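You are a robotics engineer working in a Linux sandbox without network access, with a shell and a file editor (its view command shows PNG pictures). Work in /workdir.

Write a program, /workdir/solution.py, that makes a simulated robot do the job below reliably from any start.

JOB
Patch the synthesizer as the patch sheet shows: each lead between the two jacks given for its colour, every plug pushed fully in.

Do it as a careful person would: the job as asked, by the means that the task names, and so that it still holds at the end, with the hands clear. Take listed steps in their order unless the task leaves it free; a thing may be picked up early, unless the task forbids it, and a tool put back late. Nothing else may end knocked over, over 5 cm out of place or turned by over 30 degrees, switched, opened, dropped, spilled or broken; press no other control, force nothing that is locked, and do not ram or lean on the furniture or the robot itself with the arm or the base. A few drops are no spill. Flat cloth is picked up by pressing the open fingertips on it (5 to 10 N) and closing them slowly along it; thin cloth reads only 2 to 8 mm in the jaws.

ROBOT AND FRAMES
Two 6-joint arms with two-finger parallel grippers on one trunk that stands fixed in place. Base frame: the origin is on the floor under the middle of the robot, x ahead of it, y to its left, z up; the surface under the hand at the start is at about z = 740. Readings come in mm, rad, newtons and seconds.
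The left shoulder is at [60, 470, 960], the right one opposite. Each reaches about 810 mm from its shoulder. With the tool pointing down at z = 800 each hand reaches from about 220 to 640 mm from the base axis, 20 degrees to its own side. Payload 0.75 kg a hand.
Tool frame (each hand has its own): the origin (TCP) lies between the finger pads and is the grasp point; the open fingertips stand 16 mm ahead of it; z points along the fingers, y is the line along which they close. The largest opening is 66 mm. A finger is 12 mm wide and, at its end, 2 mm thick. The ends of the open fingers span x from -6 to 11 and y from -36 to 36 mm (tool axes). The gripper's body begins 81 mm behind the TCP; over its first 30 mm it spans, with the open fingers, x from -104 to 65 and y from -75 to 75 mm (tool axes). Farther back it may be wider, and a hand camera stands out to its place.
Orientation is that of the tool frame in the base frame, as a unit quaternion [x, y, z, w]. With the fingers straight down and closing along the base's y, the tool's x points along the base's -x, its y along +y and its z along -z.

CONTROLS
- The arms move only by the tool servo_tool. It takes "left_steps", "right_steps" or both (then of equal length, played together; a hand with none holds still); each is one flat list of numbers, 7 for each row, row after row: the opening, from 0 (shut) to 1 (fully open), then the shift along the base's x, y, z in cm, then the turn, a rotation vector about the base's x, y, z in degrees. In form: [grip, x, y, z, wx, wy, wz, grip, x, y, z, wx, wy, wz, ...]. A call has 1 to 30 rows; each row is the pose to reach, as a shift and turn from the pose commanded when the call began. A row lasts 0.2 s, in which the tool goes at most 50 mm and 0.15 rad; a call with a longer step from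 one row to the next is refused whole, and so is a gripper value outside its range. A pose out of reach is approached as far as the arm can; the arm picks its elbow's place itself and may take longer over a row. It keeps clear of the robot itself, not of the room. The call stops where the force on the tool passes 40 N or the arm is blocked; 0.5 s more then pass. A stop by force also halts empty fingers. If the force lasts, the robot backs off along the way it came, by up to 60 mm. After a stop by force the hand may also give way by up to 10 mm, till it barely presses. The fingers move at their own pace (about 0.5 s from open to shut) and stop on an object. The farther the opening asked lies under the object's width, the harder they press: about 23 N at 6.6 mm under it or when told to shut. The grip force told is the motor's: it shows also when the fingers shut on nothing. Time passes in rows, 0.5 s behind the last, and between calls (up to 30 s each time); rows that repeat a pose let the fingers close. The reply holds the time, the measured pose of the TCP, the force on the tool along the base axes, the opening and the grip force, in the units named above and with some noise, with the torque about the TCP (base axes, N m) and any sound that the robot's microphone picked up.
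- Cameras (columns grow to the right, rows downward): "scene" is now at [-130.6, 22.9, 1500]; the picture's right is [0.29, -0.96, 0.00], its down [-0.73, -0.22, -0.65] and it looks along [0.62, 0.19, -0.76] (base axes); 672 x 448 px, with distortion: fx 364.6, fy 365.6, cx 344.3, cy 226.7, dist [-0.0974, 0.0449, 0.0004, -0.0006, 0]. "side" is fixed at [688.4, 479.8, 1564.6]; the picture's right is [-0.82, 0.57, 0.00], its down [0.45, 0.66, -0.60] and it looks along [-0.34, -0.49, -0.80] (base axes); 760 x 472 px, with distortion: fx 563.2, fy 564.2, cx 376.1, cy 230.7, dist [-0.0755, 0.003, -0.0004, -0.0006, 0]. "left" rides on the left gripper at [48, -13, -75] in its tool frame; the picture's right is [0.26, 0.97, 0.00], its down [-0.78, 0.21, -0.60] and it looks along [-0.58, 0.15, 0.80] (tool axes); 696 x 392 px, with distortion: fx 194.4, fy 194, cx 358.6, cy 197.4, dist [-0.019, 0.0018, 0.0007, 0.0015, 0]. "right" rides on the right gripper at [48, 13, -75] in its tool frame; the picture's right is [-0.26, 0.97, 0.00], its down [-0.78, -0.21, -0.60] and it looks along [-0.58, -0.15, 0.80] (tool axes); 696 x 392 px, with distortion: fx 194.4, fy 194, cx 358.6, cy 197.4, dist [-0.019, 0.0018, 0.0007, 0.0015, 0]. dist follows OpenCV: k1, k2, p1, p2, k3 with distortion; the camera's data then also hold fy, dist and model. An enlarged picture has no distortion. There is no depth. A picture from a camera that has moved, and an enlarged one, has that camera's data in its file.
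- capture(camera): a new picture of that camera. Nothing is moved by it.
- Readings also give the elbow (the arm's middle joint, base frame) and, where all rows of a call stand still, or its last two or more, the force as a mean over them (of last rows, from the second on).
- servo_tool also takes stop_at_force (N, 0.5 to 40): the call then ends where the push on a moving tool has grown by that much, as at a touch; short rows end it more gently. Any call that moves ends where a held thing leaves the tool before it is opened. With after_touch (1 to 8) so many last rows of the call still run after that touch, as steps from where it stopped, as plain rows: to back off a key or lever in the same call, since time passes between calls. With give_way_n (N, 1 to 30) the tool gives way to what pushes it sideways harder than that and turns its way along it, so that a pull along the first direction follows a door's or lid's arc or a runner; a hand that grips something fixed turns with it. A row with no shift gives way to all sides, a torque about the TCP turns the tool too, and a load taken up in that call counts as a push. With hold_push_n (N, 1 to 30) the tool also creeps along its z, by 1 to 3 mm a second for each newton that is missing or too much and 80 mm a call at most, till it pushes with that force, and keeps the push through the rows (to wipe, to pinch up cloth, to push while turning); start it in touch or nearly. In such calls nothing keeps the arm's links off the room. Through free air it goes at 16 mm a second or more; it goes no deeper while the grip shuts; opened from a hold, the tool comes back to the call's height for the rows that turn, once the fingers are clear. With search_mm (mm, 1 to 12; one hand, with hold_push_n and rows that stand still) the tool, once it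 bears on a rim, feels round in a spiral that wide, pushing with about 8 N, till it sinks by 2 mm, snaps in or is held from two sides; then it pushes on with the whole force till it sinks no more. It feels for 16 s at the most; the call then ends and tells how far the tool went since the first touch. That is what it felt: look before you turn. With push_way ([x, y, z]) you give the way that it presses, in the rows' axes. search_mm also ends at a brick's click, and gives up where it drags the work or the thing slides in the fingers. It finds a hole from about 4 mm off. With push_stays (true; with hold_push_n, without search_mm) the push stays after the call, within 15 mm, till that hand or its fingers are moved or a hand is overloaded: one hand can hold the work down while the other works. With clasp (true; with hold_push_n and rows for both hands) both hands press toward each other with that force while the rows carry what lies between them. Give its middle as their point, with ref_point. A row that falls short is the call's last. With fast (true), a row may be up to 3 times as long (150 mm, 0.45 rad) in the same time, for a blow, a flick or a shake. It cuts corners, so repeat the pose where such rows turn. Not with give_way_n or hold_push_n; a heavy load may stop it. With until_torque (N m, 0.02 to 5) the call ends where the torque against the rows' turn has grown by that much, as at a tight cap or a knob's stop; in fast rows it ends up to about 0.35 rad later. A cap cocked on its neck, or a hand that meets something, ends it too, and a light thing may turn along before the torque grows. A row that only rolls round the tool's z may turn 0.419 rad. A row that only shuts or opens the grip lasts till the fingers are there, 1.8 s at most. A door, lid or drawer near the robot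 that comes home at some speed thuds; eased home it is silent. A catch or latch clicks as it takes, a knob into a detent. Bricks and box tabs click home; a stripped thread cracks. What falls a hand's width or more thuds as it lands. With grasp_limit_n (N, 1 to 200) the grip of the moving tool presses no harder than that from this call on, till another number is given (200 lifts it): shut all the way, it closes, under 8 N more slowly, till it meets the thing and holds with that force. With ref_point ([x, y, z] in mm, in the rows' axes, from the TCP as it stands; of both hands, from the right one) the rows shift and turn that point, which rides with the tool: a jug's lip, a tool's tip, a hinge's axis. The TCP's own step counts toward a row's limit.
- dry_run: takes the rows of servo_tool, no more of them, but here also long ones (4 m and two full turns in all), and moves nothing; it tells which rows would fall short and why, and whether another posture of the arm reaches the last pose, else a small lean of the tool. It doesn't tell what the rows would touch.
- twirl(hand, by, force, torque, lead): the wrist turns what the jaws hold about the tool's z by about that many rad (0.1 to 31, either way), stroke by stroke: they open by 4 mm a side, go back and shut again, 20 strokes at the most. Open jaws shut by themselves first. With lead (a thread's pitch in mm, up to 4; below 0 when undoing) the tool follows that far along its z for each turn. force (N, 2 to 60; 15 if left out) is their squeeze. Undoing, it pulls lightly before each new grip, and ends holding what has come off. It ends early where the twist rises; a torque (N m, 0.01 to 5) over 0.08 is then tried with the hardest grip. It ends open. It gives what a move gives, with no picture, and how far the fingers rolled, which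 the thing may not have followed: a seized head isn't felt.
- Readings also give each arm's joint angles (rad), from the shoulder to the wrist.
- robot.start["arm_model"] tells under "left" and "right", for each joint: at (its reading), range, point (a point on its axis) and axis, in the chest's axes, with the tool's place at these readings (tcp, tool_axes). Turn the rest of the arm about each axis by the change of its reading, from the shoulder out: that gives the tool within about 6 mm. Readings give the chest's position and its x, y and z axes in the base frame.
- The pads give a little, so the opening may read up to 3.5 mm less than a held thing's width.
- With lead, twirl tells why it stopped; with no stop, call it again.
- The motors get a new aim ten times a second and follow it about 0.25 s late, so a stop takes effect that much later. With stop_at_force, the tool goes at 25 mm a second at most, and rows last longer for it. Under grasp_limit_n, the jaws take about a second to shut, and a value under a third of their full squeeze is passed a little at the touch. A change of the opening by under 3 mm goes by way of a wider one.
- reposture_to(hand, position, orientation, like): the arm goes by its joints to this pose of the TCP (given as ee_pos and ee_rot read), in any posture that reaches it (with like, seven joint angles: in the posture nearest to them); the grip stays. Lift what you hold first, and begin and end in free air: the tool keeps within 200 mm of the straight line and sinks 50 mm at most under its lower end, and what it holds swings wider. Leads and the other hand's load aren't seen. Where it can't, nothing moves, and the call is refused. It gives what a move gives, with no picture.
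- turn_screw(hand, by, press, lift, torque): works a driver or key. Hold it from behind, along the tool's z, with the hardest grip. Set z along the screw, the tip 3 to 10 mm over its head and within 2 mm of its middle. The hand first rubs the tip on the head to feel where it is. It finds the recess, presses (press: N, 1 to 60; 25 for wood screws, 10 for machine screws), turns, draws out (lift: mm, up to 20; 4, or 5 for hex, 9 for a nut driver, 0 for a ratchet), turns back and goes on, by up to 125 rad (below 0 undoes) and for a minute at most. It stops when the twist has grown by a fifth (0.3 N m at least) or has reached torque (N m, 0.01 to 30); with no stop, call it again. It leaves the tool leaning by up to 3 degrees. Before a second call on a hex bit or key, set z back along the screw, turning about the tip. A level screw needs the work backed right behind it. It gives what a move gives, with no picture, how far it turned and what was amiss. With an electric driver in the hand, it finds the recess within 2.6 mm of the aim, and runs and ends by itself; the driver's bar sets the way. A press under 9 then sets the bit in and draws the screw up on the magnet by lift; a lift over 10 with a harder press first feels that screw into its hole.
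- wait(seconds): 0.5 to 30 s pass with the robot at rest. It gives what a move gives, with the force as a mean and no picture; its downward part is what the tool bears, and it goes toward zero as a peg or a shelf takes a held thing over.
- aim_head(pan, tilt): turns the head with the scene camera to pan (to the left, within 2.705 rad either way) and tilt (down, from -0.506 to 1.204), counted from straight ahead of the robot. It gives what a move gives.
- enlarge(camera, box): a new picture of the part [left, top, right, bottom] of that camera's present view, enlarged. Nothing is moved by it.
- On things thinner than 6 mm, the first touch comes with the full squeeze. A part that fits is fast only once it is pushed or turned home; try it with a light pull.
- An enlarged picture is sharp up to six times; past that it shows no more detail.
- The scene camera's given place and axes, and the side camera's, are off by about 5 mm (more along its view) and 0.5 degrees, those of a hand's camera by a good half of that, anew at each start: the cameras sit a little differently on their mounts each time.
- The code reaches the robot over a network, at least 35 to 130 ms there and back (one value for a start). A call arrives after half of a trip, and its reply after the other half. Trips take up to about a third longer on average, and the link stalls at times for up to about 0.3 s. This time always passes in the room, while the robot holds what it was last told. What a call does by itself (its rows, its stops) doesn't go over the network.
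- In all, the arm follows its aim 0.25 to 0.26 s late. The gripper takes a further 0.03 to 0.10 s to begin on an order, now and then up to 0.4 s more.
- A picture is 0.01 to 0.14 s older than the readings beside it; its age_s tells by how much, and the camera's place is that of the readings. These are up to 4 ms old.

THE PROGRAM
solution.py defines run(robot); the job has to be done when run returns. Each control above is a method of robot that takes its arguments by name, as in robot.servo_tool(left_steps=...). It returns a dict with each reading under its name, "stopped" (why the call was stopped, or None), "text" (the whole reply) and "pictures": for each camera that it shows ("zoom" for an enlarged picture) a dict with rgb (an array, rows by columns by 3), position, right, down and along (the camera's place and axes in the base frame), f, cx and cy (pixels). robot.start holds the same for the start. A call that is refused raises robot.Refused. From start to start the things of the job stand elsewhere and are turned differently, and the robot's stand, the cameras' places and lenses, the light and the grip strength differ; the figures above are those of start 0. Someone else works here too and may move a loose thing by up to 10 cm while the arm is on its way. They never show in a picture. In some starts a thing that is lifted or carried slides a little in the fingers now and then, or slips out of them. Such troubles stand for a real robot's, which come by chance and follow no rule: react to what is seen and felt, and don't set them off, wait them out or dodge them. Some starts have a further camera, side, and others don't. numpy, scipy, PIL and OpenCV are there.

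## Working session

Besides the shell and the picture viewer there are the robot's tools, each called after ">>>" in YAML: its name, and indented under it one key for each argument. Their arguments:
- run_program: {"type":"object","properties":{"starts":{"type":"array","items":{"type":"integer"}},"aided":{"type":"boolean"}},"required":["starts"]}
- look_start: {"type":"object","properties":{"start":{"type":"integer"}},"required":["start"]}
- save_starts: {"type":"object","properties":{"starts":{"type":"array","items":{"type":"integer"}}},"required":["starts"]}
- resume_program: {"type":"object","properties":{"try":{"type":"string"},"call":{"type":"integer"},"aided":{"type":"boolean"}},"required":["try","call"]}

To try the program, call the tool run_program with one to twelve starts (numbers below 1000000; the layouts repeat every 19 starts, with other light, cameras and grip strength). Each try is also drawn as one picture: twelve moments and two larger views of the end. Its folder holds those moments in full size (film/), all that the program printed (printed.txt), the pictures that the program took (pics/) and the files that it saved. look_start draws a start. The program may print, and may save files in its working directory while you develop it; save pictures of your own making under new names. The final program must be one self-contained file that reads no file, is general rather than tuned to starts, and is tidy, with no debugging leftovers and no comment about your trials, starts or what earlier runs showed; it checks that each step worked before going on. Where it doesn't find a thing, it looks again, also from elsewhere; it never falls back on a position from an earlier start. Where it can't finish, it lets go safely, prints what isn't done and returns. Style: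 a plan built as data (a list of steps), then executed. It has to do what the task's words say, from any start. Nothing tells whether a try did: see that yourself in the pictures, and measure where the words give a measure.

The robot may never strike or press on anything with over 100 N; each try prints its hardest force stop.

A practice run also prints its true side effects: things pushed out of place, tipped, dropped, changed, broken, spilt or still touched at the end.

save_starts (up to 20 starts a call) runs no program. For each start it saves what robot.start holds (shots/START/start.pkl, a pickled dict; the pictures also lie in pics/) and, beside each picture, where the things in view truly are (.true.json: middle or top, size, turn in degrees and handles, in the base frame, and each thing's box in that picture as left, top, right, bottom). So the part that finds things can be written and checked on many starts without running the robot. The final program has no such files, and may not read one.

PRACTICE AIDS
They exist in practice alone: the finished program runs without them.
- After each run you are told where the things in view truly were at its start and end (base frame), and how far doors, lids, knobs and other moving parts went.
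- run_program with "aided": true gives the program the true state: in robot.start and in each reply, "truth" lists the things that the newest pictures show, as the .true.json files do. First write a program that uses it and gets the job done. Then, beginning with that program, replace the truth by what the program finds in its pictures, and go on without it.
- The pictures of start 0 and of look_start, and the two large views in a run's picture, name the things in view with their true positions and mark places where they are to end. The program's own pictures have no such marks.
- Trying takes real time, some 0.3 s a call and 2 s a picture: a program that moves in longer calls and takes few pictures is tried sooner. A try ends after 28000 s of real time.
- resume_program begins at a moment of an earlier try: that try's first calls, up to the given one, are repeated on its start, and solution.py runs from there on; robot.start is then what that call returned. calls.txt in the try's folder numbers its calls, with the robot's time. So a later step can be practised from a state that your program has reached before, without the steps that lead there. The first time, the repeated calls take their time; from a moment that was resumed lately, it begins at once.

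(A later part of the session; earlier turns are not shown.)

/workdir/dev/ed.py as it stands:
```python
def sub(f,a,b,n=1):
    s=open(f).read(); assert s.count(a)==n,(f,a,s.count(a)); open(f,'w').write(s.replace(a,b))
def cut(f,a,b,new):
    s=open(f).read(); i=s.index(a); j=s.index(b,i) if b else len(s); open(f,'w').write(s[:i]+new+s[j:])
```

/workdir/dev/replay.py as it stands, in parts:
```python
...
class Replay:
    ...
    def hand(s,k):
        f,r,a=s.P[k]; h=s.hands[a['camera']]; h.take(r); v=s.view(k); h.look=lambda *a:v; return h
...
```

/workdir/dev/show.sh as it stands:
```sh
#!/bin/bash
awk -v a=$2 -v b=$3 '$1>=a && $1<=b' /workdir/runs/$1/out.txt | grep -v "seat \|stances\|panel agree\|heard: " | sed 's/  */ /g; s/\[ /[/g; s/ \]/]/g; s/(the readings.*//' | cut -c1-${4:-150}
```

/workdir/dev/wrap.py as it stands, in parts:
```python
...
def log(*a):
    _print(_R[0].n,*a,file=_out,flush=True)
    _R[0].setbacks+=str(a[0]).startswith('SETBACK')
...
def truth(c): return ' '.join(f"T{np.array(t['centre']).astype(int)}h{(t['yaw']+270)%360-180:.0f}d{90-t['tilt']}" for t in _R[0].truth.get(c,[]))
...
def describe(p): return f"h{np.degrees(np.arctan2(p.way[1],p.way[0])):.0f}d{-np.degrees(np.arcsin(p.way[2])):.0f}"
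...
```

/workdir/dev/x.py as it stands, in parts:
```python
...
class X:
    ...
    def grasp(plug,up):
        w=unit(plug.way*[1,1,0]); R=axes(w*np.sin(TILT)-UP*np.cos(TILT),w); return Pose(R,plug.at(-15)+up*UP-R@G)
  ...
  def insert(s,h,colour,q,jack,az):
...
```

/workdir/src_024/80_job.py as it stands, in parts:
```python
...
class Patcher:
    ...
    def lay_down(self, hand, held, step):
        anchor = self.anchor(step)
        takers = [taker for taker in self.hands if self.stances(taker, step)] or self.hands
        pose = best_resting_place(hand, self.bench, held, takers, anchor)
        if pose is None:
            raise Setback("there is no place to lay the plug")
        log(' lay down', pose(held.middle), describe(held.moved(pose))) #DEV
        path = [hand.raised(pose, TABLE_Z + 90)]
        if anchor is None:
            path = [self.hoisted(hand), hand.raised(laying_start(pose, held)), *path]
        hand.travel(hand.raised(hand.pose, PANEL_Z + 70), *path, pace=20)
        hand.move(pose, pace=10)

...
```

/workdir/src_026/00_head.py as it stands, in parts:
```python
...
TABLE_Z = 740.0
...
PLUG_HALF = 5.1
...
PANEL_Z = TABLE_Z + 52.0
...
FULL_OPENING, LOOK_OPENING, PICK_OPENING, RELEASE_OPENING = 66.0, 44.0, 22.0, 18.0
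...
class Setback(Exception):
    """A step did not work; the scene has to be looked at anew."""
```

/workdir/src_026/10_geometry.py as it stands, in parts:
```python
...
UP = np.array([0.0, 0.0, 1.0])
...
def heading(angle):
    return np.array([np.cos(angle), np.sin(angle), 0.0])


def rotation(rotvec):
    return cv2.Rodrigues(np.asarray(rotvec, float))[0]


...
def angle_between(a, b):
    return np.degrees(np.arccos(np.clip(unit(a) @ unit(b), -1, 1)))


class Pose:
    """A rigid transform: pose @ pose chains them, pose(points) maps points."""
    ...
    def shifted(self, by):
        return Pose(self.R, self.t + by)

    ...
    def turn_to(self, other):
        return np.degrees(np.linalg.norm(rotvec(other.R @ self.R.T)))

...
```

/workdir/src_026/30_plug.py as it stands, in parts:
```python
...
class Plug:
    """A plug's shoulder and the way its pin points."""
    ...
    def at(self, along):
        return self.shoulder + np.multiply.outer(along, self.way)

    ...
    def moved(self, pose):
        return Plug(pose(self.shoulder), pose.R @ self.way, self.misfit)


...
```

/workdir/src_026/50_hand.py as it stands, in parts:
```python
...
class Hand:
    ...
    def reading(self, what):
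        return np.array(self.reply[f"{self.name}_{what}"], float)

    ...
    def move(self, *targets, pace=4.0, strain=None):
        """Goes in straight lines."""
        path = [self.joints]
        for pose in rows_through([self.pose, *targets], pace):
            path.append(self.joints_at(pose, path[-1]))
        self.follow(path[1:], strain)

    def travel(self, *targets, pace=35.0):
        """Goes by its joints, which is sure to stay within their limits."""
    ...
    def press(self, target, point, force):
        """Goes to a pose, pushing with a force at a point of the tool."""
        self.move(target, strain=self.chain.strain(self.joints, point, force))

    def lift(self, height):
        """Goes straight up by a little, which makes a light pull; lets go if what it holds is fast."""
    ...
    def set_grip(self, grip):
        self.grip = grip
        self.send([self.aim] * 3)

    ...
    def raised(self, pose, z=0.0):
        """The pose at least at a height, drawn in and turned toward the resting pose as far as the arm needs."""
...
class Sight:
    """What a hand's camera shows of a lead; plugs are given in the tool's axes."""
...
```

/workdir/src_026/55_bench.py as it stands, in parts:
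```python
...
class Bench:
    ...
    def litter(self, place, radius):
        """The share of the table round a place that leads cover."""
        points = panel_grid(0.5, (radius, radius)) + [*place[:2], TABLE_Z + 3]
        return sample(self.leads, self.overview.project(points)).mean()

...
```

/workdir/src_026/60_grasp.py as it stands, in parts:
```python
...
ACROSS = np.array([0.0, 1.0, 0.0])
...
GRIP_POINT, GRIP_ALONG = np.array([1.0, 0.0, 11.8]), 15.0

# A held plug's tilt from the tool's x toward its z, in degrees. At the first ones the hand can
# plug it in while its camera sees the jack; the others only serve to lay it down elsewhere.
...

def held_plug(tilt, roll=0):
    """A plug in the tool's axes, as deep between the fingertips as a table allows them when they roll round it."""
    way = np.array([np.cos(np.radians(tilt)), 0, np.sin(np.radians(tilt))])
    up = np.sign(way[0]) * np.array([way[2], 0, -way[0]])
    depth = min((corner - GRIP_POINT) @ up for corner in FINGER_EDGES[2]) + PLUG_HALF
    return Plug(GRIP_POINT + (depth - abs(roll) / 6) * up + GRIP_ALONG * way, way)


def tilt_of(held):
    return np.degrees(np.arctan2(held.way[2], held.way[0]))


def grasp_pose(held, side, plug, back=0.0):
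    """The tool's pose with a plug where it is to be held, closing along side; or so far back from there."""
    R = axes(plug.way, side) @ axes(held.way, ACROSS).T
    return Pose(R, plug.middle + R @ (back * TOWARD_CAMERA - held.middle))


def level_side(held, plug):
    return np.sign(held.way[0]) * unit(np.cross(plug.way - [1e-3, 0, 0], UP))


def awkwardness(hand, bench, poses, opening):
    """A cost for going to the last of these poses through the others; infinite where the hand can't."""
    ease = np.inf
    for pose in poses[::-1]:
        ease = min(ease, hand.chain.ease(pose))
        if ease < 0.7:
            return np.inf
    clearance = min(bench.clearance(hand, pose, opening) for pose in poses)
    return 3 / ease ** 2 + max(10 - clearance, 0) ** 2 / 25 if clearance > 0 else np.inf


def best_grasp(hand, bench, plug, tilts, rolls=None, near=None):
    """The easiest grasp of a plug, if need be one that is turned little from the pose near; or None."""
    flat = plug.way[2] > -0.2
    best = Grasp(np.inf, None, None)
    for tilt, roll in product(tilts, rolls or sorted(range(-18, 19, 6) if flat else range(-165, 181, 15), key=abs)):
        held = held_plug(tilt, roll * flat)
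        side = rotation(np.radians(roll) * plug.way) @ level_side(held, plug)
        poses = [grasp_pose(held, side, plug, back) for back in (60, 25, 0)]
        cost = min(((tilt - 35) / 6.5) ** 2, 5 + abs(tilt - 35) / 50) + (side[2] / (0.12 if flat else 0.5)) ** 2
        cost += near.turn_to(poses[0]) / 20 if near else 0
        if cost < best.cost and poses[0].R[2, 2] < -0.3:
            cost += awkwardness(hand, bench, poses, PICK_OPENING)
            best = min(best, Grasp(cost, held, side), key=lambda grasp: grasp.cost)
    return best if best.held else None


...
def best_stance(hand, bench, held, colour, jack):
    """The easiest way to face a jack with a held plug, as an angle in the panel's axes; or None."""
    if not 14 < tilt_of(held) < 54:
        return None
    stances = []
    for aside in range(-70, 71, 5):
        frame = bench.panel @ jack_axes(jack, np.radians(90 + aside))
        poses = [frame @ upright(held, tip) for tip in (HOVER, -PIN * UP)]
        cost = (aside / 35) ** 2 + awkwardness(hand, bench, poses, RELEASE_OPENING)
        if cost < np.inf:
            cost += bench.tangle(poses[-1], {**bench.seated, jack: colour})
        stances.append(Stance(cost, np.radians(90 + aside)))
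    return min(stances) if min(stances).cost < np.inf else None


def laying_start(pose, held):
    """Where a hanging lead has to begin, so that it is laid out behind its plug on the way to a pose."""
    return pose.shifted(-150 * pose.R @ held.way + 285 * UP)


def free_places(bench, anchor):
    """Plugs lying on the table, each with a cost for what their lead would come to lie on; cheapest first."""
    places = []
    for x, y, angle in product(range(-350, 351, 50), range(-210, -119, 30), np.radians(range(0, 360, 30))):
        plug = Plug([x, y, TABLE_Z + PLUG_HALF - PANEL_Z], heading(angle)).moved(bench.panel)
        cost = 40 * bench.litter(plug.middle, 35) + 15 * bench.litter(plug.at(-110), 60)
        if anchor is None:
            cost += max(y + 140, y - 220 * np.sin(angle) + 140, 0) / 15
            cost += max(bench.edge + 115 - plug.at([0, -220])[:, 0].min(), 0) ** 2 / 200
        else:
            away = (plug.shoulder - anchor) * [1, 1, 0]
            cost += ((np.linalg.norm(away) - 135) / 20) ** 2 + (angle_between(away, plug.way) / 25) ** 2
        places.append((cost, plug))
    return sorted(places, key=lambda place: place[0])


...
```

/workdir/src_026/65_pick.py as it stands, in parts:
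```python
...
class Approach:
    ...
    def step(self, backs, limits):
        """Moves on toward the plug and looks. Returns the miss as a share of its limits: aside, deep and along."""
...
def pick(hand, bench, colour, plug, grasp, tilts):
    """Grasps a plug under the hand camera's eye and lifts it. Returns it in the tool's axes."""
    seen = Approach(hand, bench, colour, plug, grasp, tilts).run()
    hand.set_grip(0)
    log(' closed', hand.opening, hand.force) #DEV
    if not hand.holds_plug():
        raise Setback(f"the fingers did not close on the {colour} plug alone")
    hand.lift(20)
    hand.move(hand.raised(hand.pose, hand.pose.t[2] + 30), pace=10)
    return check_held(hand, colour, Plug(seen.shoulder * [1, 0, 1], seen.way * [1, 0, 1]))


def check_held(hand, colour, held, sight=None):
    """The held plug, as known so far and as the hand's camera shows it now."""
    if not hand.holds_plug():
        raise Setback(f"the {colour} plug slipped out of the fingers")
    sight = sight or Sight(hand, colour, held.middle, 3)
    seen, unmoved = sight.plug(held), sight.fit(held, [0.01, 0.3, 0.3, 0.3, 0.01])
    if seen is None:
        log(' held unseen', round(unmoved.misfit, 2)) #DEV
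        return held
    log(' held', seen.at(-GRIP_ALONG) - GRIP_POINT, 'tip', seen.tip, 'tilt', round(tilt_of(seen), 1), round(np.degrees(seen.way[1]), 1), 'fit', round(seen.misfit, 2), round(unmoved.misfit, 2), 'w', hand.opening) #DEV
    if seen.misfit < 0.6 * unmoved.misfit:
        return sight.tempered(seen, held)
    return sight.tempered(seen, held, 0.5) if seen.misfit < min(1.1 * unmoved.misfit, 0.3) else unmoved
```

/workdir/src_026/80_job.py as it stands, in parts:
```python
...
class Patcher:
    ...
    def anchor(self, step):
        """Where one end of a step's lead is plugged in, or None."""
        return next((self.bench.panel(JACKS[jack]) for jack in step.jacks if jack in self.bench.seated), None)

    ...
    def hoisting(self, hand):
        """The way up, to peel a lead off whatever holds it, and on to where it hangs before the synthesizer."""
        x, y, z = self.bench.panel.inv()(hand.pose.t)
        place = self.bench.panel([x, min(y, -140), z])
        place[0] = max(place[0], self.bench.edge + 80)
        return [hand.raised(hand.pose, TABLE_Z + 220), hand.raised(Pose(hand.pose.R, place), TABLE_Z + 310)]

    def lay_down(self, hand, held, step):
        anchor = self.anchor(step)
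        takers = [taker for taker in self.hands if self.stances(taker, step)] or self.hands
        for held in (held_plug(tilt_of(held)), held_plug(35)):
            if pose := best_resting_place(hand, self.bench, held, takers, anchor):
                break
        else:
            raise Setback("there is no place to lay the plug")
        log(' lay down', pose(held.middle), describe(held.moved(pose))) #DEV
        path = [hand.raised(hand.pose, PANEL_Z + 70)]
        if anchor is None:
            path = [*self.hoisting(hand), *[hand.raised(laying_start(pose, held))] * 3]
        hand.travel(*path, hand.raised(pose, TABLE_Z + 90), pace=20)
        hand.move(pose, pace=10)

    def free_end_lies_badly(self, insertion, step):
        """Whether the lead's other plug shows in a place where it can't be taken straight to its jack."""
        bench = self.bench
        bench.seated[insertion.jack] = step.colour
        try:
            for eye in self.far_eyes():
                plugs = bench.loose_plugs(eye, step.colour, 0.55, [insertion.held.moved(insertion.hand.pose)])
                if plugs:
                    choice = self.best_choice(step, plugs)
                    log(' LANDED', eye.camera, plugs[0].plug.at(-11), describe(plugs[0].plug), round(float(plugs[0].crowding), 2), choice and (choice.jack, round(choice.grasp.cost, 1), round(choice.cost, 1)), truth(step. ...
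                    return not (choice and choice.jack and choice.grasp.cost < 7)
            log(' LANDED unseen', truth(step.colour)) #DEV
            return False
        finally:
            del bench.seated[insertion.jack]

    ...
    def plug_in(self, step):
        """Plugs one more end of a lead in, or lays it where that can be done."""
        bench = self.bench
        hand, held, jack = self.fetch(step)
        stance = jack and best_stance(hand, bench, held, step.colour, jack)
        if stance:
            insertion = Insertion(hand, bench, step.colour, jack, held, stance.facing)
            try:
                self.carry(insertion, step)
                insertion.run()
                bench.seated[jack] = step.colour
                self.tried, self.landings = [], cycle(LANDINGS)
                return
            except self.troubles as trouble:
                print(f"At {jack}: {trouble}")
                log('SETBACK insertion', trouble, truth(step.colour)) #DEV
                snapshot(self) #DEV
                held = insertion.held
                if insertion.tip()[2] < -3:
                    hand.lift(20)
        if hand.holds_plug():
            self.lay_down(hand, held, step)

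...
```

```bash
cd /workdir && cat dev/resume.py; cat src/45_arm.py | sed -n 1,97p
```

```text
# usage: python3 dev/resume.py 021_start17 289 [cap]   (at a STEP line) -> builds solution.py
import sys,pickle,base64,zlib,subprocess
sys.path.insert(0,'dev')
from replay import *
R='runs/'+sys.argv[1]; K=int(sys.argv[2]); cap=int(sys.argv[3]) if len(sys.argv)>3 else 620
r=Replay(R); b=r.bench
vec=lambda s:np.array([float(x) for x in s.split()])
st=dict(start=r.patcher.robot.start,picture=b.picture,panel=(b.panel.R,b.panel.t),diagram=(b.diagram.R,b.diagram.t),cal={},aim={})
for l in r.out:
    m=re.match(r'\d+ drift (\w+) \[(.*?)\] \[(.*?)\]',l)
    if m: st['cal'][m[1]]=(vec(m[2]),np.radians(vec(m[3])))
for n,name,aim,*_ in pickle.load(open(R+'/aims.pkl','rb')):
    if n<=K: st['aim'][name]=aim
st['seated']=[re.search(r'seat (\w+ \w+)',l)[1] for l in r.out if l.startswith(f'{K} ') and ' seat ' in l]
print(st['seated'])
blob=base64.b85encode(zlib.compress(pickle.dumps(st))).decode()
open('dev/state_blob.py','w').write(f'''import base64,zlib
CAP={cap}
_ST=pickle.loads(zlib.decompress(base64.b85decode("""{blob}""")))
def _run(robot):
    now=robot.wait(seconds=0.5); robot.start=_ST['start']; p=Patcher(robot); b=p.bench
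    patch={{'red':('OSC OUT','FILTER IN'),'blue':('LFO OUT','FILTER CUTOFF'),'yellow':('FILTER OUT','AMP IN'),'green':('ENV OUT','AMP LEVEL'),'purple':('ENV GATE','CLOCK OUT')}}
    for h in p.hands:
        c=h.chain; c.shift,c.error[3:]=_ST['cal'][h.name]; c.points,c.tool=c.points+c.shift,c.tool.shifted(c.shift)
        h.take(now); h.aim,h.aim_known,h.grip=_ST['aim'][h.name],True,RELEASE_OPENING
    b.panel,b.diagram,b.picture,b.head=Pose(*_ST['panel']),Pose(*_ST['diagram']),_ST['picture'],Eye(robot,'scene')
    b.seated={{j:c for c in patch for j in patch[c] if j in _ST['seated']}}
    b.find_edge(); plan=make_plan(patch); p.review(plan); p.carry_out(plan); print('done',b.seated,b.proud)
''')
subprocess.run(['./build.sh','dev/wrap.py','dev/state_blob.py'])
# ---------------------------------------------------------------- arm kinematics

class Chain:
    """The six moving joints of an arm."""

    def __init__(self, start, name):
        model = {key: np.array(value, float) for key, value in start["arm_model"][name].items()}
        chest = Pose(np.transpose(start["chest axes"]), start["chest position"])
        self.moving = np.flatnonzero(np.abs(model["axis"]).sum(1) > 0.5)
        self.rest, self.range = model["at"][self.moving], model["range"][self.moving]
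        self.points = chest(model["point"][self.moving])
        self.axes = unit(model["axis"][self.moving]) @ chest.R.T
        self.tool = chest @ Pose(axes(model["tool_axes"][2], model["tool_axes"][0]), model["tcp"])
        self.links = np.linalg.norm(self.points[[1, 4]] - self.points[2], axis=1)
        self.error, self.shift = np.zeros(6), np.zeros(3)

    def calibrate(self, joints, seen):
        """Makes the chain agree with a seen pose of the tool, by errors of the wrist's joints and a shift."""
        miss, J = self.miss(joints, seen)
        wrist = J[3:, 3:]
        self.error[3:] = np.linalg.solve(wrist.T @ wrist + 30 ** 2 * np.eye(3), wrist.T @ miss[3:])
        self.shift = seen.t - self.pose(joints).t
        self.points, self.tool = self.points + self.shift, self.tool.shifted(self.shift)

    def forward(self, joints):
        """The tool's pose, and a point on each joint's axis with that axis."""
        R, t = np.eye(3), np.zeros(3)
        points, turned = np.empty((6, 3)), np.empty((6, 3))
        for i, angle in enumerate(joints + self.error - self.rest):
            points[i], turned[i] = R @ self.points[i] + t, R @ self.axes[i]
            R = R @ rotation(self.axes[i] * angle)
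            t = points[i] - R @ self.points[i]
        return Pose(R, t) @ self.tool, points, turned

    def pose(self, joints):
        return self.forward(joints)[0]

    def miss(self, joints, target):
        """What the tool lacks to a target, a radian counted as 200 mm, and how each joint changes that."""
        pose, points, turned = self.forward(joints)
        miss = np.r_[target.t - pose.t, 200 * rotvec(target.R @ pose.R.T)]
        return miss, np.hstack([np.cross(turned, pose.t - points), 200 * turned]).T

    def arm_angles(self, wrist):
        """The bearing of the wrist from the shoulder, the upper arm's dip and the elbow's bend; None out of reach."""
        reach = wrist - self.points[1]
        span = np.linalg.norm(reach)
        upper, fore = self.links
        if not 100 < span < upper + fore - 3:
            return None
        rise = np.arccos((upper ** 2 + span ** 2 - fore ** 2) / (2 * upper * span))
        bend = np.arccos((span ** 2 - upper ** 2 - fore ** 2) / (2 * upper * fore))
        return np.array([np.arctan2(reach[1], reach[0]) * self.axes[0, 2], -np.arcsin(reach[2] / span) - rise, bend])

    def wrist(self, pose):
        return (pose @ self.tool.inv())(self.points[4])

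    def solve(self, target, near=None):
        """The joint angles that reach a pose, the rolls continuing those of near; None out of reach."""
        angles = self.arm_angles(self.wrist(target))
        if angles is None:
            return None
        joints = np.r_[self.rest[:3] + angles - self.arm_angles(self.points[4]), 0, 0, 0] - self.error
        straight, _, turned = self.forward(joints)
        frame = axes(turned[3], turned[4])
        M = frame.T @ target.R @ straight.R.T @ frame
        joints[3:] += (np.arctan2(M[0, 2], -M[1, 2]), np.arccos(np.clip(M[2, 2], -1, 1)),
                       np.arctan2(M[2, 0], M[2, 1]) * np.sign(turned[5] @ turned[3]))
        if near is not None:
            joints -= 2 * np.pi * np.round((joints - near) / (2 * np.pi))
        miss, J = self.miss(joints, target)
        return joints + np.linalg.solve(J.T @ J + 4 * np.eye(6), J.T @ miss)

    def room(self, joints):
        """How far the joints are from their nearest limit."""
        return np.minimum(joints - self.range[:, 0], self.range[:, 1] - joints).min()

    def ease(self, pose):
        """How freely the arm moves at a pose: 1 leaves just enough for corrections, 0 is out of reach."""
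        joints = self.solve(pose)
        if joints is None:
            return 0.0
        spare = self.links.sum() - np.linalg.norm(self.wrist(pose) - self.points[1])
        return max(min(self.room(joints) / 0.15, (joints[4] - 0.1) / 0.19, spare / 22), 0.0)

    def strain(self, joints, point, force):
        """By how much the aims must lead the joints for a point of the tool to push with a force."""
        tool, points, turned = self.forward(joints)
        return np.cross(turned, tool(point) - points) @ force / 1000 / STIFFNESS

    def friction(self, joints):
        """How far each joint sags under its aim, and the band round that within which it sticks (rad)."""
        tool, points, turned = self.forward(joints)
        masses = np.array([0.2 * points[1] + 0.8 * points[2], (points[2] + points[4]) / 2, tool([0, 0, -110])])
        levers = np.cross(turned[:, None], masses - points[:, None])[..., 2]
        load = 0.008 * (levers * (np.arange(6)[:, None] < [2, 3, 6])).sum(1)
        return SAG * load, BAND + BAND_GROWTH * np.abs(load)
```

```bash
cd /workdir && python3 - <<'Q'
import sys; sys.path.insert(0,'dev')
from ed import *
f='src/60_grasp.py'
cut(f,"# A held plug's tilt from","def held_plug",'''# A held plug's tilt from the tool's x toward its z, in degrees. Between the first two the hand can plug it in while
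# its camera sees the jack. From the next ones it can be swivelled there; the last only serve to lay it elsewhere.
PLUGGING_RANGE = (21, 51)
PLUGGING_TILTS = (35, 30, 40, 45, 25, 15, 5, -5, -15, -25, 55, 65)
MOVING_TILTS = (*PLUGGING_TILTS, 180, 195, 210)


''')
sub(f,"5 + abs(tilt - 35) / 50)","6 + abs(tilt - 35) / 30)")
sub(f,'''def awkwardness(''','''def level_pose(held, plug):
    return grasp_pose(held, level_side(held, plug), plug)


def awkwardness(''')
sub(f,'''def grasp_pose(''','''def fit_for_plugging(held):
    return PLUGGING_RANGE[0] < tilt_of(held) < PLUGGING_RANGE[1]


def grasp_pose(''')
sub(f,'''    if not 14 < tilt_of(held) < 54:
        return None
    stances = []''','''    held, stances = held if fit_for_plugging(held) else held_plug(35), []''')
cut(f,"def free_places",None,'''def best_place(bench, anchor, cost_of):
    """The best place for a plug to lie, by what its lead would come to lie on and by a further cost; or None.

    anchor is where the lead's other end is plugged in, if it is.
    """
    places = []
    for x, y, angle in product(range(-350, 351, 50), range(-210, -119, 30), np.radians(range(0, 360, 30))):
        plug = Plug([x, y, TABLE_Z + PLUG_HALF - PANEL_Z], heading(angle)).moved(bench.panel)
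        cost = 40 * bench.litter(plug.middle, 35) + 15 * bench.litter(plug.at(-110), 60)
        if anchor is None:
            cost += max(y + 140, y - 220 * np.sin(angle) + 140, 0) / 15
            cost += max(bench.edge + 115 - plug.at([0, -220])[:, 0].min(), 0) ** 2 / 200
        else:
            away = (plug.shoulder - anchor) * [1, 1, 0]
            cost += ((np.linalg.norm(away) - 135) / 20) ** 2 + (angle_between(away, plug.way) / 25) ** 2
        places.append((cost, plug))
    best = (np.inf, None)
    for cost, plug in sorted(places, key=lambda place: place[0]):
        if cost < best[0]:
            best = min(best, (cost + cost_of(plug), plug), key=lambda place: place[0])
    log('  place cost', round(best[0], 1), best[1] and (best[1].middle, describe(best[1]))) #DEV
    return best[1]


def best_swivelling(hand, bench, held, anchor):
    """The poses in which the hand leans from a held plug's tilt to the usual one, the plug flat on the table; or None."""
    first = min(tilt_of(held), 35)
    helds = [held_plug(tilt) for tilt in np.linspace(first, 35, int((35 - first) / 14) + 2)]

    def cost_of(plug):
        poses = [level_pose(helds[end], plug).shifted(rise * UP) for end, rise in product((0, -1), (80, 3))]
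        return awkwardness(hand, bench, poses, RELEASE_OPENING)

    place = best_place(bench, anchor, cost_of)
    return place and [level_pose(swivelled, place) for swivelled in helds]


def best_laying(hand, bench, held, anchor, takers):
    """The pose in which to lay a held plug down so that one of the takers can grasp it for plugging, or None.

    The plug of an anchored lead is leant on its pin, and may fall flat.
    """
    def resting(plug):
        return plug if anchor is None else Plug(plug.shoulder + 6 * UP, plug.way - 0.7 * UP)

    def regrasping(plug):
        grasps = [best_grasp(taker, bench, plug, [35, 25, 5, -15], [0]) for taker in takers]
        return min([grasp.cost for grasp in grasps if grasp] + [20])

    def cost_of(plug):
        pose = level_pose(held, resting(plug))
        cost = awkwardness(hand, bench, [pose.shifted(80 * UP), pose.shifted(6 * UP)], PICK_OPENING)
        return cost + regrasping(plug) + regrasping(resting(plug)) if cost < np.inf else cost

    place = best_place(bench, anchor, cost_of)
    return place and level_pose(held, resting(place)).shifted(3 * UP)
''')
f='src/65_pick.py'
sub(f,'''def check_held(''','''def swivel(hand, colour, held, poses):
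    """Presses the held plug on the table through some poses, the fingers loose. Returns it as it is held then."""
    hand.move(poses[0].shifted(3 * UP), pace=10)
    hand.grip = hand.opening - 1.5
    for pose in poses:
        hand.press(pose, GRIP_POINT, -6 * UP)
        log('  swivel', hand.pose.t - pose.t, round(hand.pose.turn_to(pose), 1), hand.opening, hand.reading('grip_force'), hand.force) #DEV
    turn = rotation(np.radians(tilt_of(held) - 35) * ACROSS)
    hand.set_grip(0)
    return lift_plug(hand, colour, held.moved(Pose(turn, GRIP_POINT - turn @ GRIP_POINT)))


def lift_plug(hand, colour, held):
    hand.lift(20)
    hand.move(hand.raised(hand.pose, hand.pose.t[2] + 30), pace=10)
    return check_held(hand, colour, held)


def check_held(''')
sub(f,'''    hand.lift(20)
    hand.move(hand.raised(hand.pose, hand.pose.t[2] + 30), pace=10)
    return check_held(hand, colour, Plug(seen''','''    return lift_plug(hand, colour, Plug(seen''')
f='src/80_job.py'
cut(f,"    def lay_down(","    def free_end_lies",'''    def bring_over(self, hand, held, pose, step):
        """Carries a plug to above a pose at the table; a free lead is laid out behind it."""
        if pose is None:
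            raise Setback(f"there is no room on the table for the {step.colour} plug")
        path = [hand.raised(hand.pose, PANEL_Z + 70)]
        if self.anchor(step) is None:
            path = [*self.hoisting(hand), *[hand.raised(laying_start(pose, held))] * 3]
        hand.travel(*path, hand.raised(pose, TABLE_Z + 90), pace=20)

    def lay_down(self, hand, held, step):
        takers = [taker for taker in self.hands if self.stances(taker, step)] or self.hands
        for held in (held_plug(tilt_of(held)), held_plug(35)):
            if pose := best_laying(hand, self.bench, held, self.anchor(step), takers):
                log(' lay down', pose(held.middle), describe(held.moved(pose))) #DEV
                self.bring_over(hand, held, pose, step)
                hand.move(pose, pace=10)
                return

    def set_straight(self, hand, held, step):
        """Brings a held plug to a tilt for plugging, if it needs that and there is room for it."""
        poses = not fit_for_plugging(held) and best_swivelling(hand, self.bench, held, self.anchor(step))
        if not poses:
            return held
        log(' SWIVEL', round(tilt_of(held))) #DEV
        self.bring_over(hand, held, poses[0], step)
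        return swivel(hand, step.colour, held, poses)

''')
sub(f,'''        if pose is None:
            raise Setback(f"there is no room on the table for the {step.colour} plug")
''','')
sub(f,'''        stance = jack and best_stance(hand, bench, held, step.colour, jack)
''','''        if jack and abs(tilt_of(held)) < 80:
            held = self.set_straight(hand, held, step)
        stance = jack and fit_for_plugging(held) and best_stance(hand, bench, held, step.colour, jack)
''')
Q
./build.sh lib && python3 dev/resume.py 026_start27 407 120 && python3 dev/names.py | head
```

```text
['CLOCK OUT', 'ENV GATE', 'LFO OUT', 'FILTER CUTOFF', 'OSC OUT', 'FILTER IN', 'ENV OUT', 'AMP LEVEL', 'FILTER OUT']
long 1321 122
```

>>> resume_program:
  try: "026_start27"
  call: 407
  aided: true

```text
start 27: the program ran to its end; ended at 841 s after 120 calls; force stops 0; side effects: sy yellow a is still touched; picture: runs/027_start27/film.png
truly, at the start (base frame, mm): red patch lead middle [443.0, 88.0, 742.0]; red plug middle [383.0, 160.0, 745.0], turned 26.0 degrees; red plug middle [422.0, 179.0, 745.0], turned 26.0 degrees; blue patch lead middle [360.0, 209.0, 742.0]; blue plug middle [359.0, 300.0, 745.0], turned -4.0 degrees; blue plug middle [402.0, 296.0, 745.0], turned -4.0 degrees; yellow patch lead middle [384.0, 104.0, 744.0]; yellow plug middle [414.0, 15.0, 746.0], turned 158.0 degrees; yellow plug middle [387.0, 34.0, 745.0], turned 164.0 degrees; green patch lead middle [622.0, -179.0, 742.0]; green plug middle [528.0, -200.0, 745.0], turned 78.0 degrees; green plug middle [537.0, -157.0, 745.0], turned 78.0 degrees; purple patch lead middle [351.0, -41.0, 742.0]; purple plug middle [390.0, -127.0, 745.0], turned -169.0 degrees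; purple plug middle [347.0, -135.0, 745.0], turned -169.0 degrees; lfo knob middle [578.0, 225.0, 799.0], turned to 135.0 degrees (shut 0.0, open 270.0)
truly, at the end (base frame, mm): red patch lead middle [556.0, 98.0, 841.0]; red plug middle [504.0, 161.0, 803.0], turned 82.0 degrees; red plug middle [552.0, 68.0, 803.0], turned 3.0 degrees; blue patch lead middle [530.0, 125.0, 832.0]; blue plug middle [498.0, 217.0, 803.0], turned 97.0 degrees; blue plug middle [555.0, 40.0, 803.0], turned -39.0 degrees; yellow patch lead middle [454.0, 5.0, 793.0]; yellow plug middle [442.0, -118.0, 747.0], turned 40.0 degrees; yellow plug middle [516.0, 50.0, 803.0], turned 78.0 degrees; green patch lead middle [508.0, 49.0, 831.0]; green plug middle [510.0, 105.0, 803.0], turned -98.0 degrees; green plug middle [561.0, -16.0, 803.0], turned 118.0 degrees; purple patch lead middle [558.0, 216.0, 854.0]; purple plug middle [546.0, 123.0, 803.0], turned 117.0 degrees; purple plug middle [492.0, 272.0, 803.0], turned 105.0 degrees; brown mailer left inner wall middle [379.0, -239.0, 741.0], turned to 0.0 degrees (shut 90.0, open 0.0)
truly, parts that move: lfo knob turns from 0 (shut) to 270 (open) degrees: 135 at the start, 135 to 135 on the way, 135 at the end; brown mailer front wall turns from 90 (shut) to 0 (open) degrees: 0 at the start, 0 to 0 on the way, 0 at the end; filter knob turns from 0 (shut) to 270 (open) degrees: 135 at the start, 135 to 135 on the way, 135 at the end; brown mailer left inner wall turns from 90 (shut) to 0 (open) degrees: 0 at the start, 0 to 0 on the way, 0 at the end; clock knob turns from 0 (shut) to 270 (open) degrees: 135 at the start, 135 to 135 on the way, 135 at the end; envelope knob turns from 0 (shut) to 270 (open) degrees: 135 at the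 start, 135 to 135 on the way, 135 at the end; brown mailer left back ear turns from 90 (shut) to 0 (open) degrees: 0 at the start, 0 to 0 on the way, -0 at the end; brown mailer left lid wing turns from 90 (shut) to 0 (open) degrees: 0 at the start, 0 to 0 on the way, 0 at the end
```

```bash
cd /workdir && dev/show.sh 027_start27 1 120 170 | grep -v -E ' (lower|agree|press|search|seat|back|cand) ' | head -50; grep stances runs/027_start27/out.txt | head -3
```

```text
3 edge 235.83830193280755
4 STEP Step(colour='yellow', jacks=('FILTER OUT', 'AMP IN'), ends=2) real 600 robot 661.7 at 21:30:58
7 eye scene [0.0] truth T[398 -41 745]h29d0 T[516 50 803]h168d90
7 choice right [396.2 -37.6 745.] h-151d1 tilt -5 [-0.5 0.9 0.] 7.9 AMP IN
9 found [0.9 4.4 -0.] h-151d1 h-151d1 0.25
14 closed 9.6 [-3.3 -2.3 3.6]
15 lift -2.3 [-0.3 -0.5 -2.4]
17 held [-0.5 -0.3 0.9] tip [29.4 -0.6 10.] tilt -5.3 -0.6 fit 0.14 0.14 w 9.6
17 place cost 11.6 (array([380.7, 12.7, 745.1]), 'h126d-0')
17 SWIVEL -5
20 swivel [-0.6 -0.2 0.8] 0.4 9.9 10.8 [-0.3 0.5 15.7]
21 swivel [0.5 -0.1 1.4] 0.2 10.0 10.5 [4. 5.3 4.6]
22 swivel [1.3 -0.2 2.1] 0.4 10.0 11.1 [3.3 3.5 1.9]
23 swivel [0.7 1.1 2.7] 0.6 10.0 12.3 [2.1 2.2 10.9]
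25 lift -0.7 [3.6 4.4 -2.2]
27 held [0.2 -0.2 -2.] tip [28.8 -0.1 18.9] tilt 18.3 0.1 fit 0.12 0.27 w 9.8
27 place cost 11.4 (array([453.5, -62.5, 745.1]), 'h-144d-0')
27 lay down [451.6 -63.9 761.6] h-144d35
33 STEP Step(colour='yellow', jacks=('FILTER OUT', 'AMP IN'), ends=2) real 654 robot 709.9 at 21:31:51
36 eye scene [0.0] truth T[464 -60 746]h50d0 T[516 50 803]h168d90
36 choice right [463.2 -57.3 744.9] h-130d2 tilt -15 [-0.8 0.6 0.] 8.3 AMP IN
38 found [0.2 3.9 1.1] h-130d1 h-130d-1 0.25
43 closed 9.9 [-1.5 -2.1 3.4]
44 lift -1.7 [0.3 -0.9 -3.4]
46 held [0.7 -0.3 2.5] tip [29.9 -0.6 7.8] tilt -13.0 -0.5 fit 0.24 0.23 w 9.9
46 place cost 13.6 (array([440.5, -109.3, 745.1]), 'h-54d-0')
46 SWIVEL -14
49 swivel [-0.4 -0.5 1.] 0.4 10.4 9.9 [-7.5 -4.9 12.4]
50 swivel [-1.2 -0.3 0.2] 0.3 10.5 9.8 [-4.8 -4. 6.6]
51 swivel [-1.5 -0. -0.4] 0.4 10.5 9.4 [-6.1 -4.3 8.7]
52 swivel [-2.1 0.2 -0.6] 0.4 10.5 10.3 [-5.3 -4.2 8.5]
53 swivel [-2.1 -0. -1.1] 0.6 10.5 9.7 [-4.8 -3.4 9.6]
55 lift -0.3 [3.1 5.1 -1.7]
57 held [1.7 -0.2 -1.6] tip [30. -0.1 19.7] tilt 19.2 0.1 fit 0.12 0.25 w 9.4
57 place cost 13.2 (array([413.3, -11.6, 745.1]), 'h-114d-0')
57 lay down [412.4 -13.7 761.6] h-114d35
63 STEP Step(colour='yellow', jacks=('FILTER OUT', 'AMP IN'), ends=2) real 707 robot 758.4 at 21:32:45
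65 eye scene [0.0] truth T[411 -27 746]h63d0 T[516 50 803]h168d90
65 choice right [410.4 -23.6 745.] h-116d2 tilt -15 [-0.9 0.4 0.] 8.2 AMP IN
67 found [0.1 3.7 1.6] h-117d1 h-117d0 0.18
76 closed 9.5 [-3.8 -4.8 2.]
77 lift -1.3 [0.8 0. -2.8]
79 held [-1.4 -0.6 4.1] tip [28. -0.7 10.1] tilt -11.4 -0.3 fit 0.24 0.24 w 9.5
79 place cost 13.8 (array([350.8, 9.6, 745.1]), 'h126d-0')
79 SWIVEL -12
82 swivel [-1. -0. 0.9] 0.2 9.9 11.6 [-3.3 -4.8 10.6]
83 swivel [-0.2 0.5 1.2] 0.3 10.0 11.9 [1.7 4.9 4.4]
84 swivel [0.6 0.3 1.5] 0.3 10.0 11.5 [4.6 4.3 2.2]
85 swivel [1.1 0.1 2.3] 0.4 10.0 11.6 [4.2 4.2 1.8]
86 swivel [1.2 1. 2.7] 0.5 10.0 11.4 [0.4 -1.2 9.4]
7  stances left {}
7  stances right {'AMP IN': (4.3, 5)}
7  stances left {}
```

```bash
cd /workdir && python3 - <<'Q'
import sys; sys.path.insert(0,'dev')
from ed import *
f='src/60_grasp.py'
sub(f,'''    """The poses in which the hand leans from a held plug's tilt to the usual one, the plug flat on the table; or None."""
    first = min(tilt_of(held), 35)
    helds = [held_plug(tilt) for tilt in np.linspace(first, 35, int((35 - first) / 14) + 2)]''','''    """The poses through which the hand leans back, as far as it can, with a held plug flat on the table; or None."""
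    first, last = (tilt_of(held), 40) if tilt_of(held) < 35 else (30, 30)
    helds = [held_plug(tilt) for tilt in np.linspace(first, last, int((last - first) / 14) + 2)]''')
f='src/65_pick.py'
sub(f,"hand.opening - 1.5","hand.opening - 0.3")
sub(f,"-6 * UP","-8 * UP")
sub(f,"    for pose in poses:\n","    for pose in poses[1:] + poses[-1:]:\n")
Q
./build.sh lib && python3 dev/resume.py 026_start27 407 70 && python3 dev/names.py | head
```

```text
['CLOCK OUT', 'ENV GATE', 'LFO OUT', 'FILTER CUTOFF', 'OSC OUT', 'FILTER IN', 'ENV OUT', 'AMP LEVEL', 'FILTER OUT']
```

>>> resume_program:
  try: "026_start27"
  call: 407
  aided: true

```text
start 27: the program ran to its end; ended at 725 s after 44 calls; force stops 0; side effects: none; picture: runs/028_start27/film.png
truly, at the start (base frame, mm): red patch lead middle [443.0, 88.0, 742.0]; red plug middle [383.0, 160.0, 745.0], turned 26.0 degrees; red plug middle [422.0, 179.0, 745.0], turned 26.0 degrees; blue patch lead middle [360.0, 209.0, 742.0]; blue plug middle [359.0, 300.0, 745.0], turned -4.0 degrees; blue plug middle [402.0, 296.0, 745.0], turned -4.0 degrees; yellow patch lead middle [384.0, 104.0, 744.0]; yellow plug middle [414.0, 15.0, 746.0], turned 158.0 degrees; yellow plug middle [387.0, 34.0, 745.0], turned 164.0 degrees; green patch lead middle [622.0, -179.0, 742.0]; green plug middle [528.0, -200.0, 745.0], turned 78.0 degrees; green plug middle [537.0, -157.0, 745.0], turned 78.0 degrees; purple patch lead middle [351.0, -41.0, 742.0]; purple plug middle [390.0, -127.0, 745.0], turned -169.0 degrees; purple plug middle [347.0, -135.0, 745.0], turned -169.0 degrees; lfo knob middle [578.0, 225.0, 799.0], turned to 135.0 degrees (shut 0.0, open 270.0)
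truly, at the end (base frame, mm): red patch lead middle [556.0, 98.0, 841.0]; red plug middle [504.0, 161.0, 803.0], turned 82.0 degrees; red plug middle [552.0, 68.0, 803.0], turned 3.0 degrees; blue patch lead middle [530.0, 125.0, 832.0]; blue plug middle [498.0, 217.0, 803.0], turned 97.0 degrees; blue plug middle [555.0, 40.0, 803.0], turned -39.0 degrees; yellow patch lead middle [505.0, 42.0, 824.0]; yellow plug middle [558.0, 12.0, 803.0], turned -77.0 degrees; yellow plug middle [516.0, 50.0, 803.0], turned 78.0 degrees; green patch lead middle [513.0, 49.0, 825.0]; green plug middle [510.0, 105.0, 803.0], turned -98.0 degrees; green plug middle [561.0, -16.0, 803.0], turned 117.0 degrees; purple patch lead middle [558.0, 216.0, 854.0]; purple plug middle [546.0, 123.0, 803.0], turned 117.0 degrees; purple plug middle [492.0, 272.0, 803.0], turned 105.0 degrees; brown mailer front wall middle [305.0, -401.0, 741.0], turned to 0.0 degrees (shut 90.0, open 0.0)
truly, parts that move: lfo knob turns from 0 (shut) to 270 (open) degrees: 135 at the start, 135 to 135 on the way, 135 at the end; brown mailer front wall turns from 90 (shut) to 0 (open) degrees: 0 at the start, 0 to 0 on the way, 0 at the end; brown mailer left inner wall turns from 90 (shut) to 0 (open) degrees: 0 at the start, 0 to 0 on the way, 0 at the end; amp knob turns from 0 (shut) to 270 (open) degrees: 135 at the start, 135 to 135 on the way, 135 at the end
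```

```bash
cd /workdir && dev/show.sh 028_start27 1 120 170 | grep -v -E ' (lower|agree|press|search|seat|back|cand) ' | head -40
```

```text
3 edge 235.83830193280755
4 STEP Step(colour='yellow', jacks=('FILTER OUT', 'AMP IN'), ends=2) real 4 robot 661.7 at 21:37:08
7 eye scene [0.0] truth T[398 -41 745]h29d0 T[516 50 803]h168d90
7 choice right [396.2 -37.6 745.] h-151d1 tilt -5 [-0.5 0.9 0.] 7.9 AMP IN
9 found [0.9 4.3 -0.2] h-151d1 h-151d0 0.25
14 closed 9.6 [-4.6 -4.4 3.5]
15 lift -1.9 [-1.4 -1.2 -1.8]
17 held [0.3 -0.3 0.6] tip [30.2 -0.1 9.7] tilt -5.3 0.4 fit 0.13 0.13 w 9.6
17 place cost 13.4 (array([350.8, 9.6, 745.1]), 'h126d-0')
17 SWIVEL -5
20 swivel [-0.3 -0.2 2.] 0.1 9.6 26.4 [2.1 4.3 5.1]
21 swivel [0.5 0.1 2.1] 0.1 9.6 26.2 [4.9 4.1 3.4]
22 swivel [0.9 0.5 2.3] 0.7 10.4 5.0 [-0.4 -0.8 16.]
23 swivel [2.4 0.4 3.] 0.3 10.5 5.3 [0.1 -3.4 13.5]
24 swivel [2.5 0.5 3.] 0.4 10.4 5.3 [0.9 -4. 15.]
26 lift -0.2 [3.5 3.5 -2.2]
28 held [1.3 -0.1 -2.5] tip [29.5 -0. 19.4] tilt 20.4 0.1 fit 0.12 0.24 w 9.6
30 held [1.4 -0. -3.] tip [29.8 0.3 18.2] tilt 19.0 0.6 fit 0.21 0.22 w 9.6
30 tip [-11.9 -0.2 21.1] -> [-11.9 1.3 21.9] T[546 10 839]h10d88 T[516 50 803]h168d90
32 held [0.9 -0.2 -2.2] tip [28.9 -0.2 20.3] tilt 21.8 0.1 fit 0.36 0.36 w 9.6
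32 tip [0. 0.5 9.5] -> [0.1 0.5 9.2] T[557 12 826]h10d89 T[516 50 803]h168d90
44 PRINT done {'ENV GATE': 'purple', 'CLOCK OUT': 'purple', 'LFO OUT': 'blue', 'FILTER CUTOFF': 'blue', 'OSC OUT': 'red', 'FILTER IN': 'red', 'ENV OUT': 'green', 'AMP LEV
44 END real 104 cpu 10
```

```bash
cd /workdir && python3 - <<'Q'
import sys; sys.path.insert(0,'dev')
from ed import *
f='src/60_grasp.py'
sub(f,'''(tilt_of(held), 40) if''','''(tilt_of(held), 35) if''')
f='src/65_pick.py'
sub(f,"hand.opening - 0.3","hand.opening - 1.5")
sub(f,"-8 * UP","-6 * UP")
sub(f,"    for pose in poses[1:] + poses[-1:]:\n","    for pose in poses:\n")
sub(f,"    hand.set_grip(0)\n    return lift","    hand.move(hand.pose.shifted(1.5 * UP), strain=0)\n    hand.set_grip(13.5)\n    check_held(hand, colour, held) if 0 else log(Sight(hand, colour, held.middle, 3) and truth(colour)) #DEV\n    hand.set_grip(0)\n    return lift")
Q
./build.sh lib && python3 dev/resume.py 026_start27 407 32 && python3 dev/names.py | head
```

```text
['CLOCK OUT', 'ENV GATE', 'LFO OUT', 'FILTER CUTOFF', 'OSC OUT', 'FILTER IN', 'ENV OUT', 'AMP LEVEL', 'FILTER OUT']
```

>>> resume_program:
  try: "026_start27"
  call: 407
  aided: true

```text
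start 27: the program ran to its end; ended at 702 s after 32 calls; force stops 0; side effects: sy yellow a is still touched; picture: runs/029_start27/film.png
truly, at the start (base frame, mm): red patch lead middle [443.0, 88.0, 742.0]; red plug middle [383.0, 160.0, 745.0], turned 26.0 degrees; red plug middle [422.0, 179.0, 745.0], turned 26.0 degrees; blue patch lead middle [360.0, 209.0, 742.0]; blue plug middle [359.0, 300.0, 745.0], turned -4.0 degrees; blue plug middle [402.0, 296.0, 745.0], turned -4.0 degrees; yellow patch lead middle [384.0, 104.0, 744.0]; yellow plug middle [414.0, 15.0, 746.0], turned 158.0 degrees; yellow plug middle [387.0, 34.0, 745.0], turned 164.0 degrees; green patch lead middle [622.0, -179.0, 742.0]; green plug middle [528.0, -200.0, 745.0], turned 78.0 degrees; green plug middle [537.0, -157.0, 745.0], turned 78.0 degrees; purple patch lead middle [351.0, -41.0, 742.0]; purple plug middle [390.0, -127.0, 745.0], turned -169.0 degrees; purple plug middle [347.0, -135.0, 745.0], turned -169.0 degrees; lfo knob middle [578.0, 225.0, 799.0], turned to 135.0 degrees (shut 0.0, open 270.0)
truly, at the end (base frame, mm): red patch lead middle [556.0, 98.0, 841.0]; red plug middle [504.0, 161.0, 803.0], turned 82.0 degrees; red plug middle [552.0, 68.0, 803.0], turned 2.0 degrees; blue patch lead middle [530.0, 125.0, 832.0]; blue plug middle [498.0, 217.0, 803.0], turned 97.0 degrees; blue plug middle [555.0, 40.0, 803.0], turned -39.0 degrees; yellow patch lead middle [509.0, 42.0, 834.0]; yellow plug middle [548.0, 9.0, 840.0], turned -71.0 degrees; yellow plug middle [516.0, 50.0, 803.0], turned 78.0 degrees; green patch lead middle [511.0, 51.0, 830.0]; green plug middle [510.0, 105.0, 803.0], turned -98.0 degrees; green plug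 middle [561.0, -16.0, 803.0], turned 118.0 degrees; purple patch lead middle [558.0, 216.0, 854.0]; purple plug middle [546.0, 123.0, 803.0], turned 117.0 degrees; purple plug middle [492.0, 272.0, 803.0], turned 105.0 degrees; amp knob middle [602.0, 3.0, 799.0], turned to 135.0 degrees (shut 0.0, open 270.0)
truly, parts that move: lfo knob turns from 0 (shut) to 270 (open) degrees: 135 at the start, 135 to 135 on the way, 135 at the end; brown mailer front wall turns from 90 (shut) to 0 (open) degrees: 0 at the start, 0 to 0 on the way, 0 at the end; brown mailer left inner wall turns from 90 (shut) to 0 (open) degrees: 0 at the start, 0 to 0 on the way, 0 at the end; amp knob turns from 0 (shut) to 270 (open) degrees: 135 at the start, 135 to 135 on the way, 135 at the end
```

```bash
cd /workdir && dev/show.sh 029_start27 14 120 170 | grep -v -E ' (lower|agree|press|search|seat|back|cand) ' | head -40
```

```text
14 closed 9.8 [-3.6 -4.1 3.3]
15 lift 2.7 [2.4 3.6 -1.3]
17 held [2. -0.3 1.2] tip [31.8 -0.1 10.2] tilt -5.4 0.4 fit 0.12 0.12 w 9.7
17 place cost 11.6 (array([380.7, 12.7, 745.1]), 'h126d-0')
17 SWIVEL -5
20 swivel [-1.1 0. 0.8] 0.2 10.1 11.4 [-4.2 -6.6 11.7]
21 swivel [-0.3 0.2 1.2] 0.2 10.1 11.6 [4.2 5.5 3.3]
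22 swivel [0.7 -0.4 2.5] 0.1 10.1 11.1 [2.9 4.2 -0.4]
23 swivel [0.3 0.8 2.7] 0.5 10.1 11.7 [-0.8 -1.1 10.6]
26 T[372 12 745]h-41d0 T[516 50 803]h168d90
28 lift -1.4 [2.9 2.7 -3.2]
30 held [8.2 0.1 5.3] tip [33.4 0.1 33.] tilt 33.3 0.1 fit 0.08 0.28 w 9.3
32 held [8. 0.1 5.4] tip [33.2 0.2 33.2] tilt 33.4 0.3 fit 0.19 0.19 w 9.3
32 tip [-11.3 0.5 22.3] -> [-10.9 1.2 22.7] T[548 9 840]h19d90 T[516 50 803]h168d90
32 CAPPED
32 END real 65 cpu 10
```

```bash
cd /workdir && python3 - <<'Q'
import sys; sys.path.insert(0,'dev')
from ed import *
f='src/60_grasp.py'
sub(f,'''(tilt_of(held), 35) if''','''(tilt_of(held), 40) if''')
cut(f,"# A held plug's tilt from","def held_plug",'''# A held plug's tilt from the tool's x toward its z, in degrees. At about 35 the hand can plug it in while its camera
# sees the jack; from farther off it is swivelled first. Held the other way round, it can only be laid elsewhere.
USUAL_TILT = 35
PLUGGING_TILTS = (35, 30, 40, 45, 25, 15, 5, -5, -15, -25, 55, 65)
MOVING_TILTS = (*PLUGGING_TILTS, 180, 195, 210)


''')
cut(f,"def fit_for_plugging","def grasp_pose",'''def fit_for_plugging(held, leeway=19):
    return abs(tilt_of(held) - USUAL_TILT) < leeway


''')
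sub(f,"(depth - abs(roll) / 6) * up","(depth - max(abs(roll) / 6, 1.5 * (tilt < 20))) * up")
f='src/65_pick.py'
cut(f,"    hand.move(hand.pose.shifted(1.5 * UP), strain=0)\n    hand.set_grip(13.5)","    hand.set_grip(0)\n    return lift","")
f='src/80_job.py'
sub(f,"poses = not fit_for_plugging(held) and","poses = not fit_for_plugging(held, 14) and")
Q
grep -n "35" src/6*.py src/7*.py src/8*.py | cut -c1-170
```

```text
src/60_grasp.py:11:# A held plug's tilt from the tool's x toward its z, in degrees. At about 35 the hand can plug it in while its camera
src/60_grasp.py:13:USUAL_TILT = 35
src/60_grasp.py:14:PLUGGING_TILTS = (35, 30, 40, 45, 25, 15, 5, -5, -15, -25, 55, 65)
src/60_grasp.py:67:        cost = min(((tilt - 35) / 6.5) ** 2, 6 + abs(tilt - 35) / 30) + (side[2] / (0.12 if flat else 0.5)) ** 2
src/60_grasp.py:87:    held, stances = held if fit_for_plugging(held) else held_plug(35), []
src/60_grasp.py:91:        cost = (aside / 35) ** 2 + awkwardness(hand, bench, poses, RELEASE_OPENING)
src/60_grasp.py:109:    for x, y, angle in product(range(-350, 351, 50), range(-210, -119, 30), np.radians(range(0, 360, 30))):
src/60_grasp.py:111:        cost = 40 * bench.litter(plug.middle, 35) + 15 * bench.litter(plug.at(-110), 60)
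src/60_grasp.py:117:            cost += ((np.linalg.norm(away) - 135) / 20) ** 2 + (angle_between(away, plug.way) / 25) ** 2
src/60_grasp.py:129:    first, last = (tilt_of(held), 40) if tilt_of(held) < 35 else (30, 30)
src/60_grasp.py:149:        grasps = [best_grasp(taker, bench, plug, [35, 25, 5, -15], [0]) for taker in takers]
src/65_pick.py:111:    turn = rotation(np.radians(tilt_of(held) - 35) * ACROSS)
src/70_insert.py:7:SWEEPS = [180, 0, 135, -135, 180]
src/80_job.py:9:LANDINGS = [(35, -185, 0), (130, -160, 40), (-130, -160, -40), (80, -185, 40)]
src/80_job.py:51:        bench, held = self.bench, held_plug(35)
src/80_job.py:85:            lookout = Pose(rotation([0, -0.5, 0]) @ hand.rest.R, [x, 0.35 * hand.rest.t[1], hand.rest.t[2]])
src/80_job.py:90:    def stances(self, hand, step, held=held_plug(35)):
src/80_job.py:180:        for held in (held_plug(tilt_of(held)), held_plug(35)):
src/80_job.py:215:        hover, near = insertion.pose(HOVER), hand.raised(insertion.pose(HOVER + [-35, 0, 15]))
```

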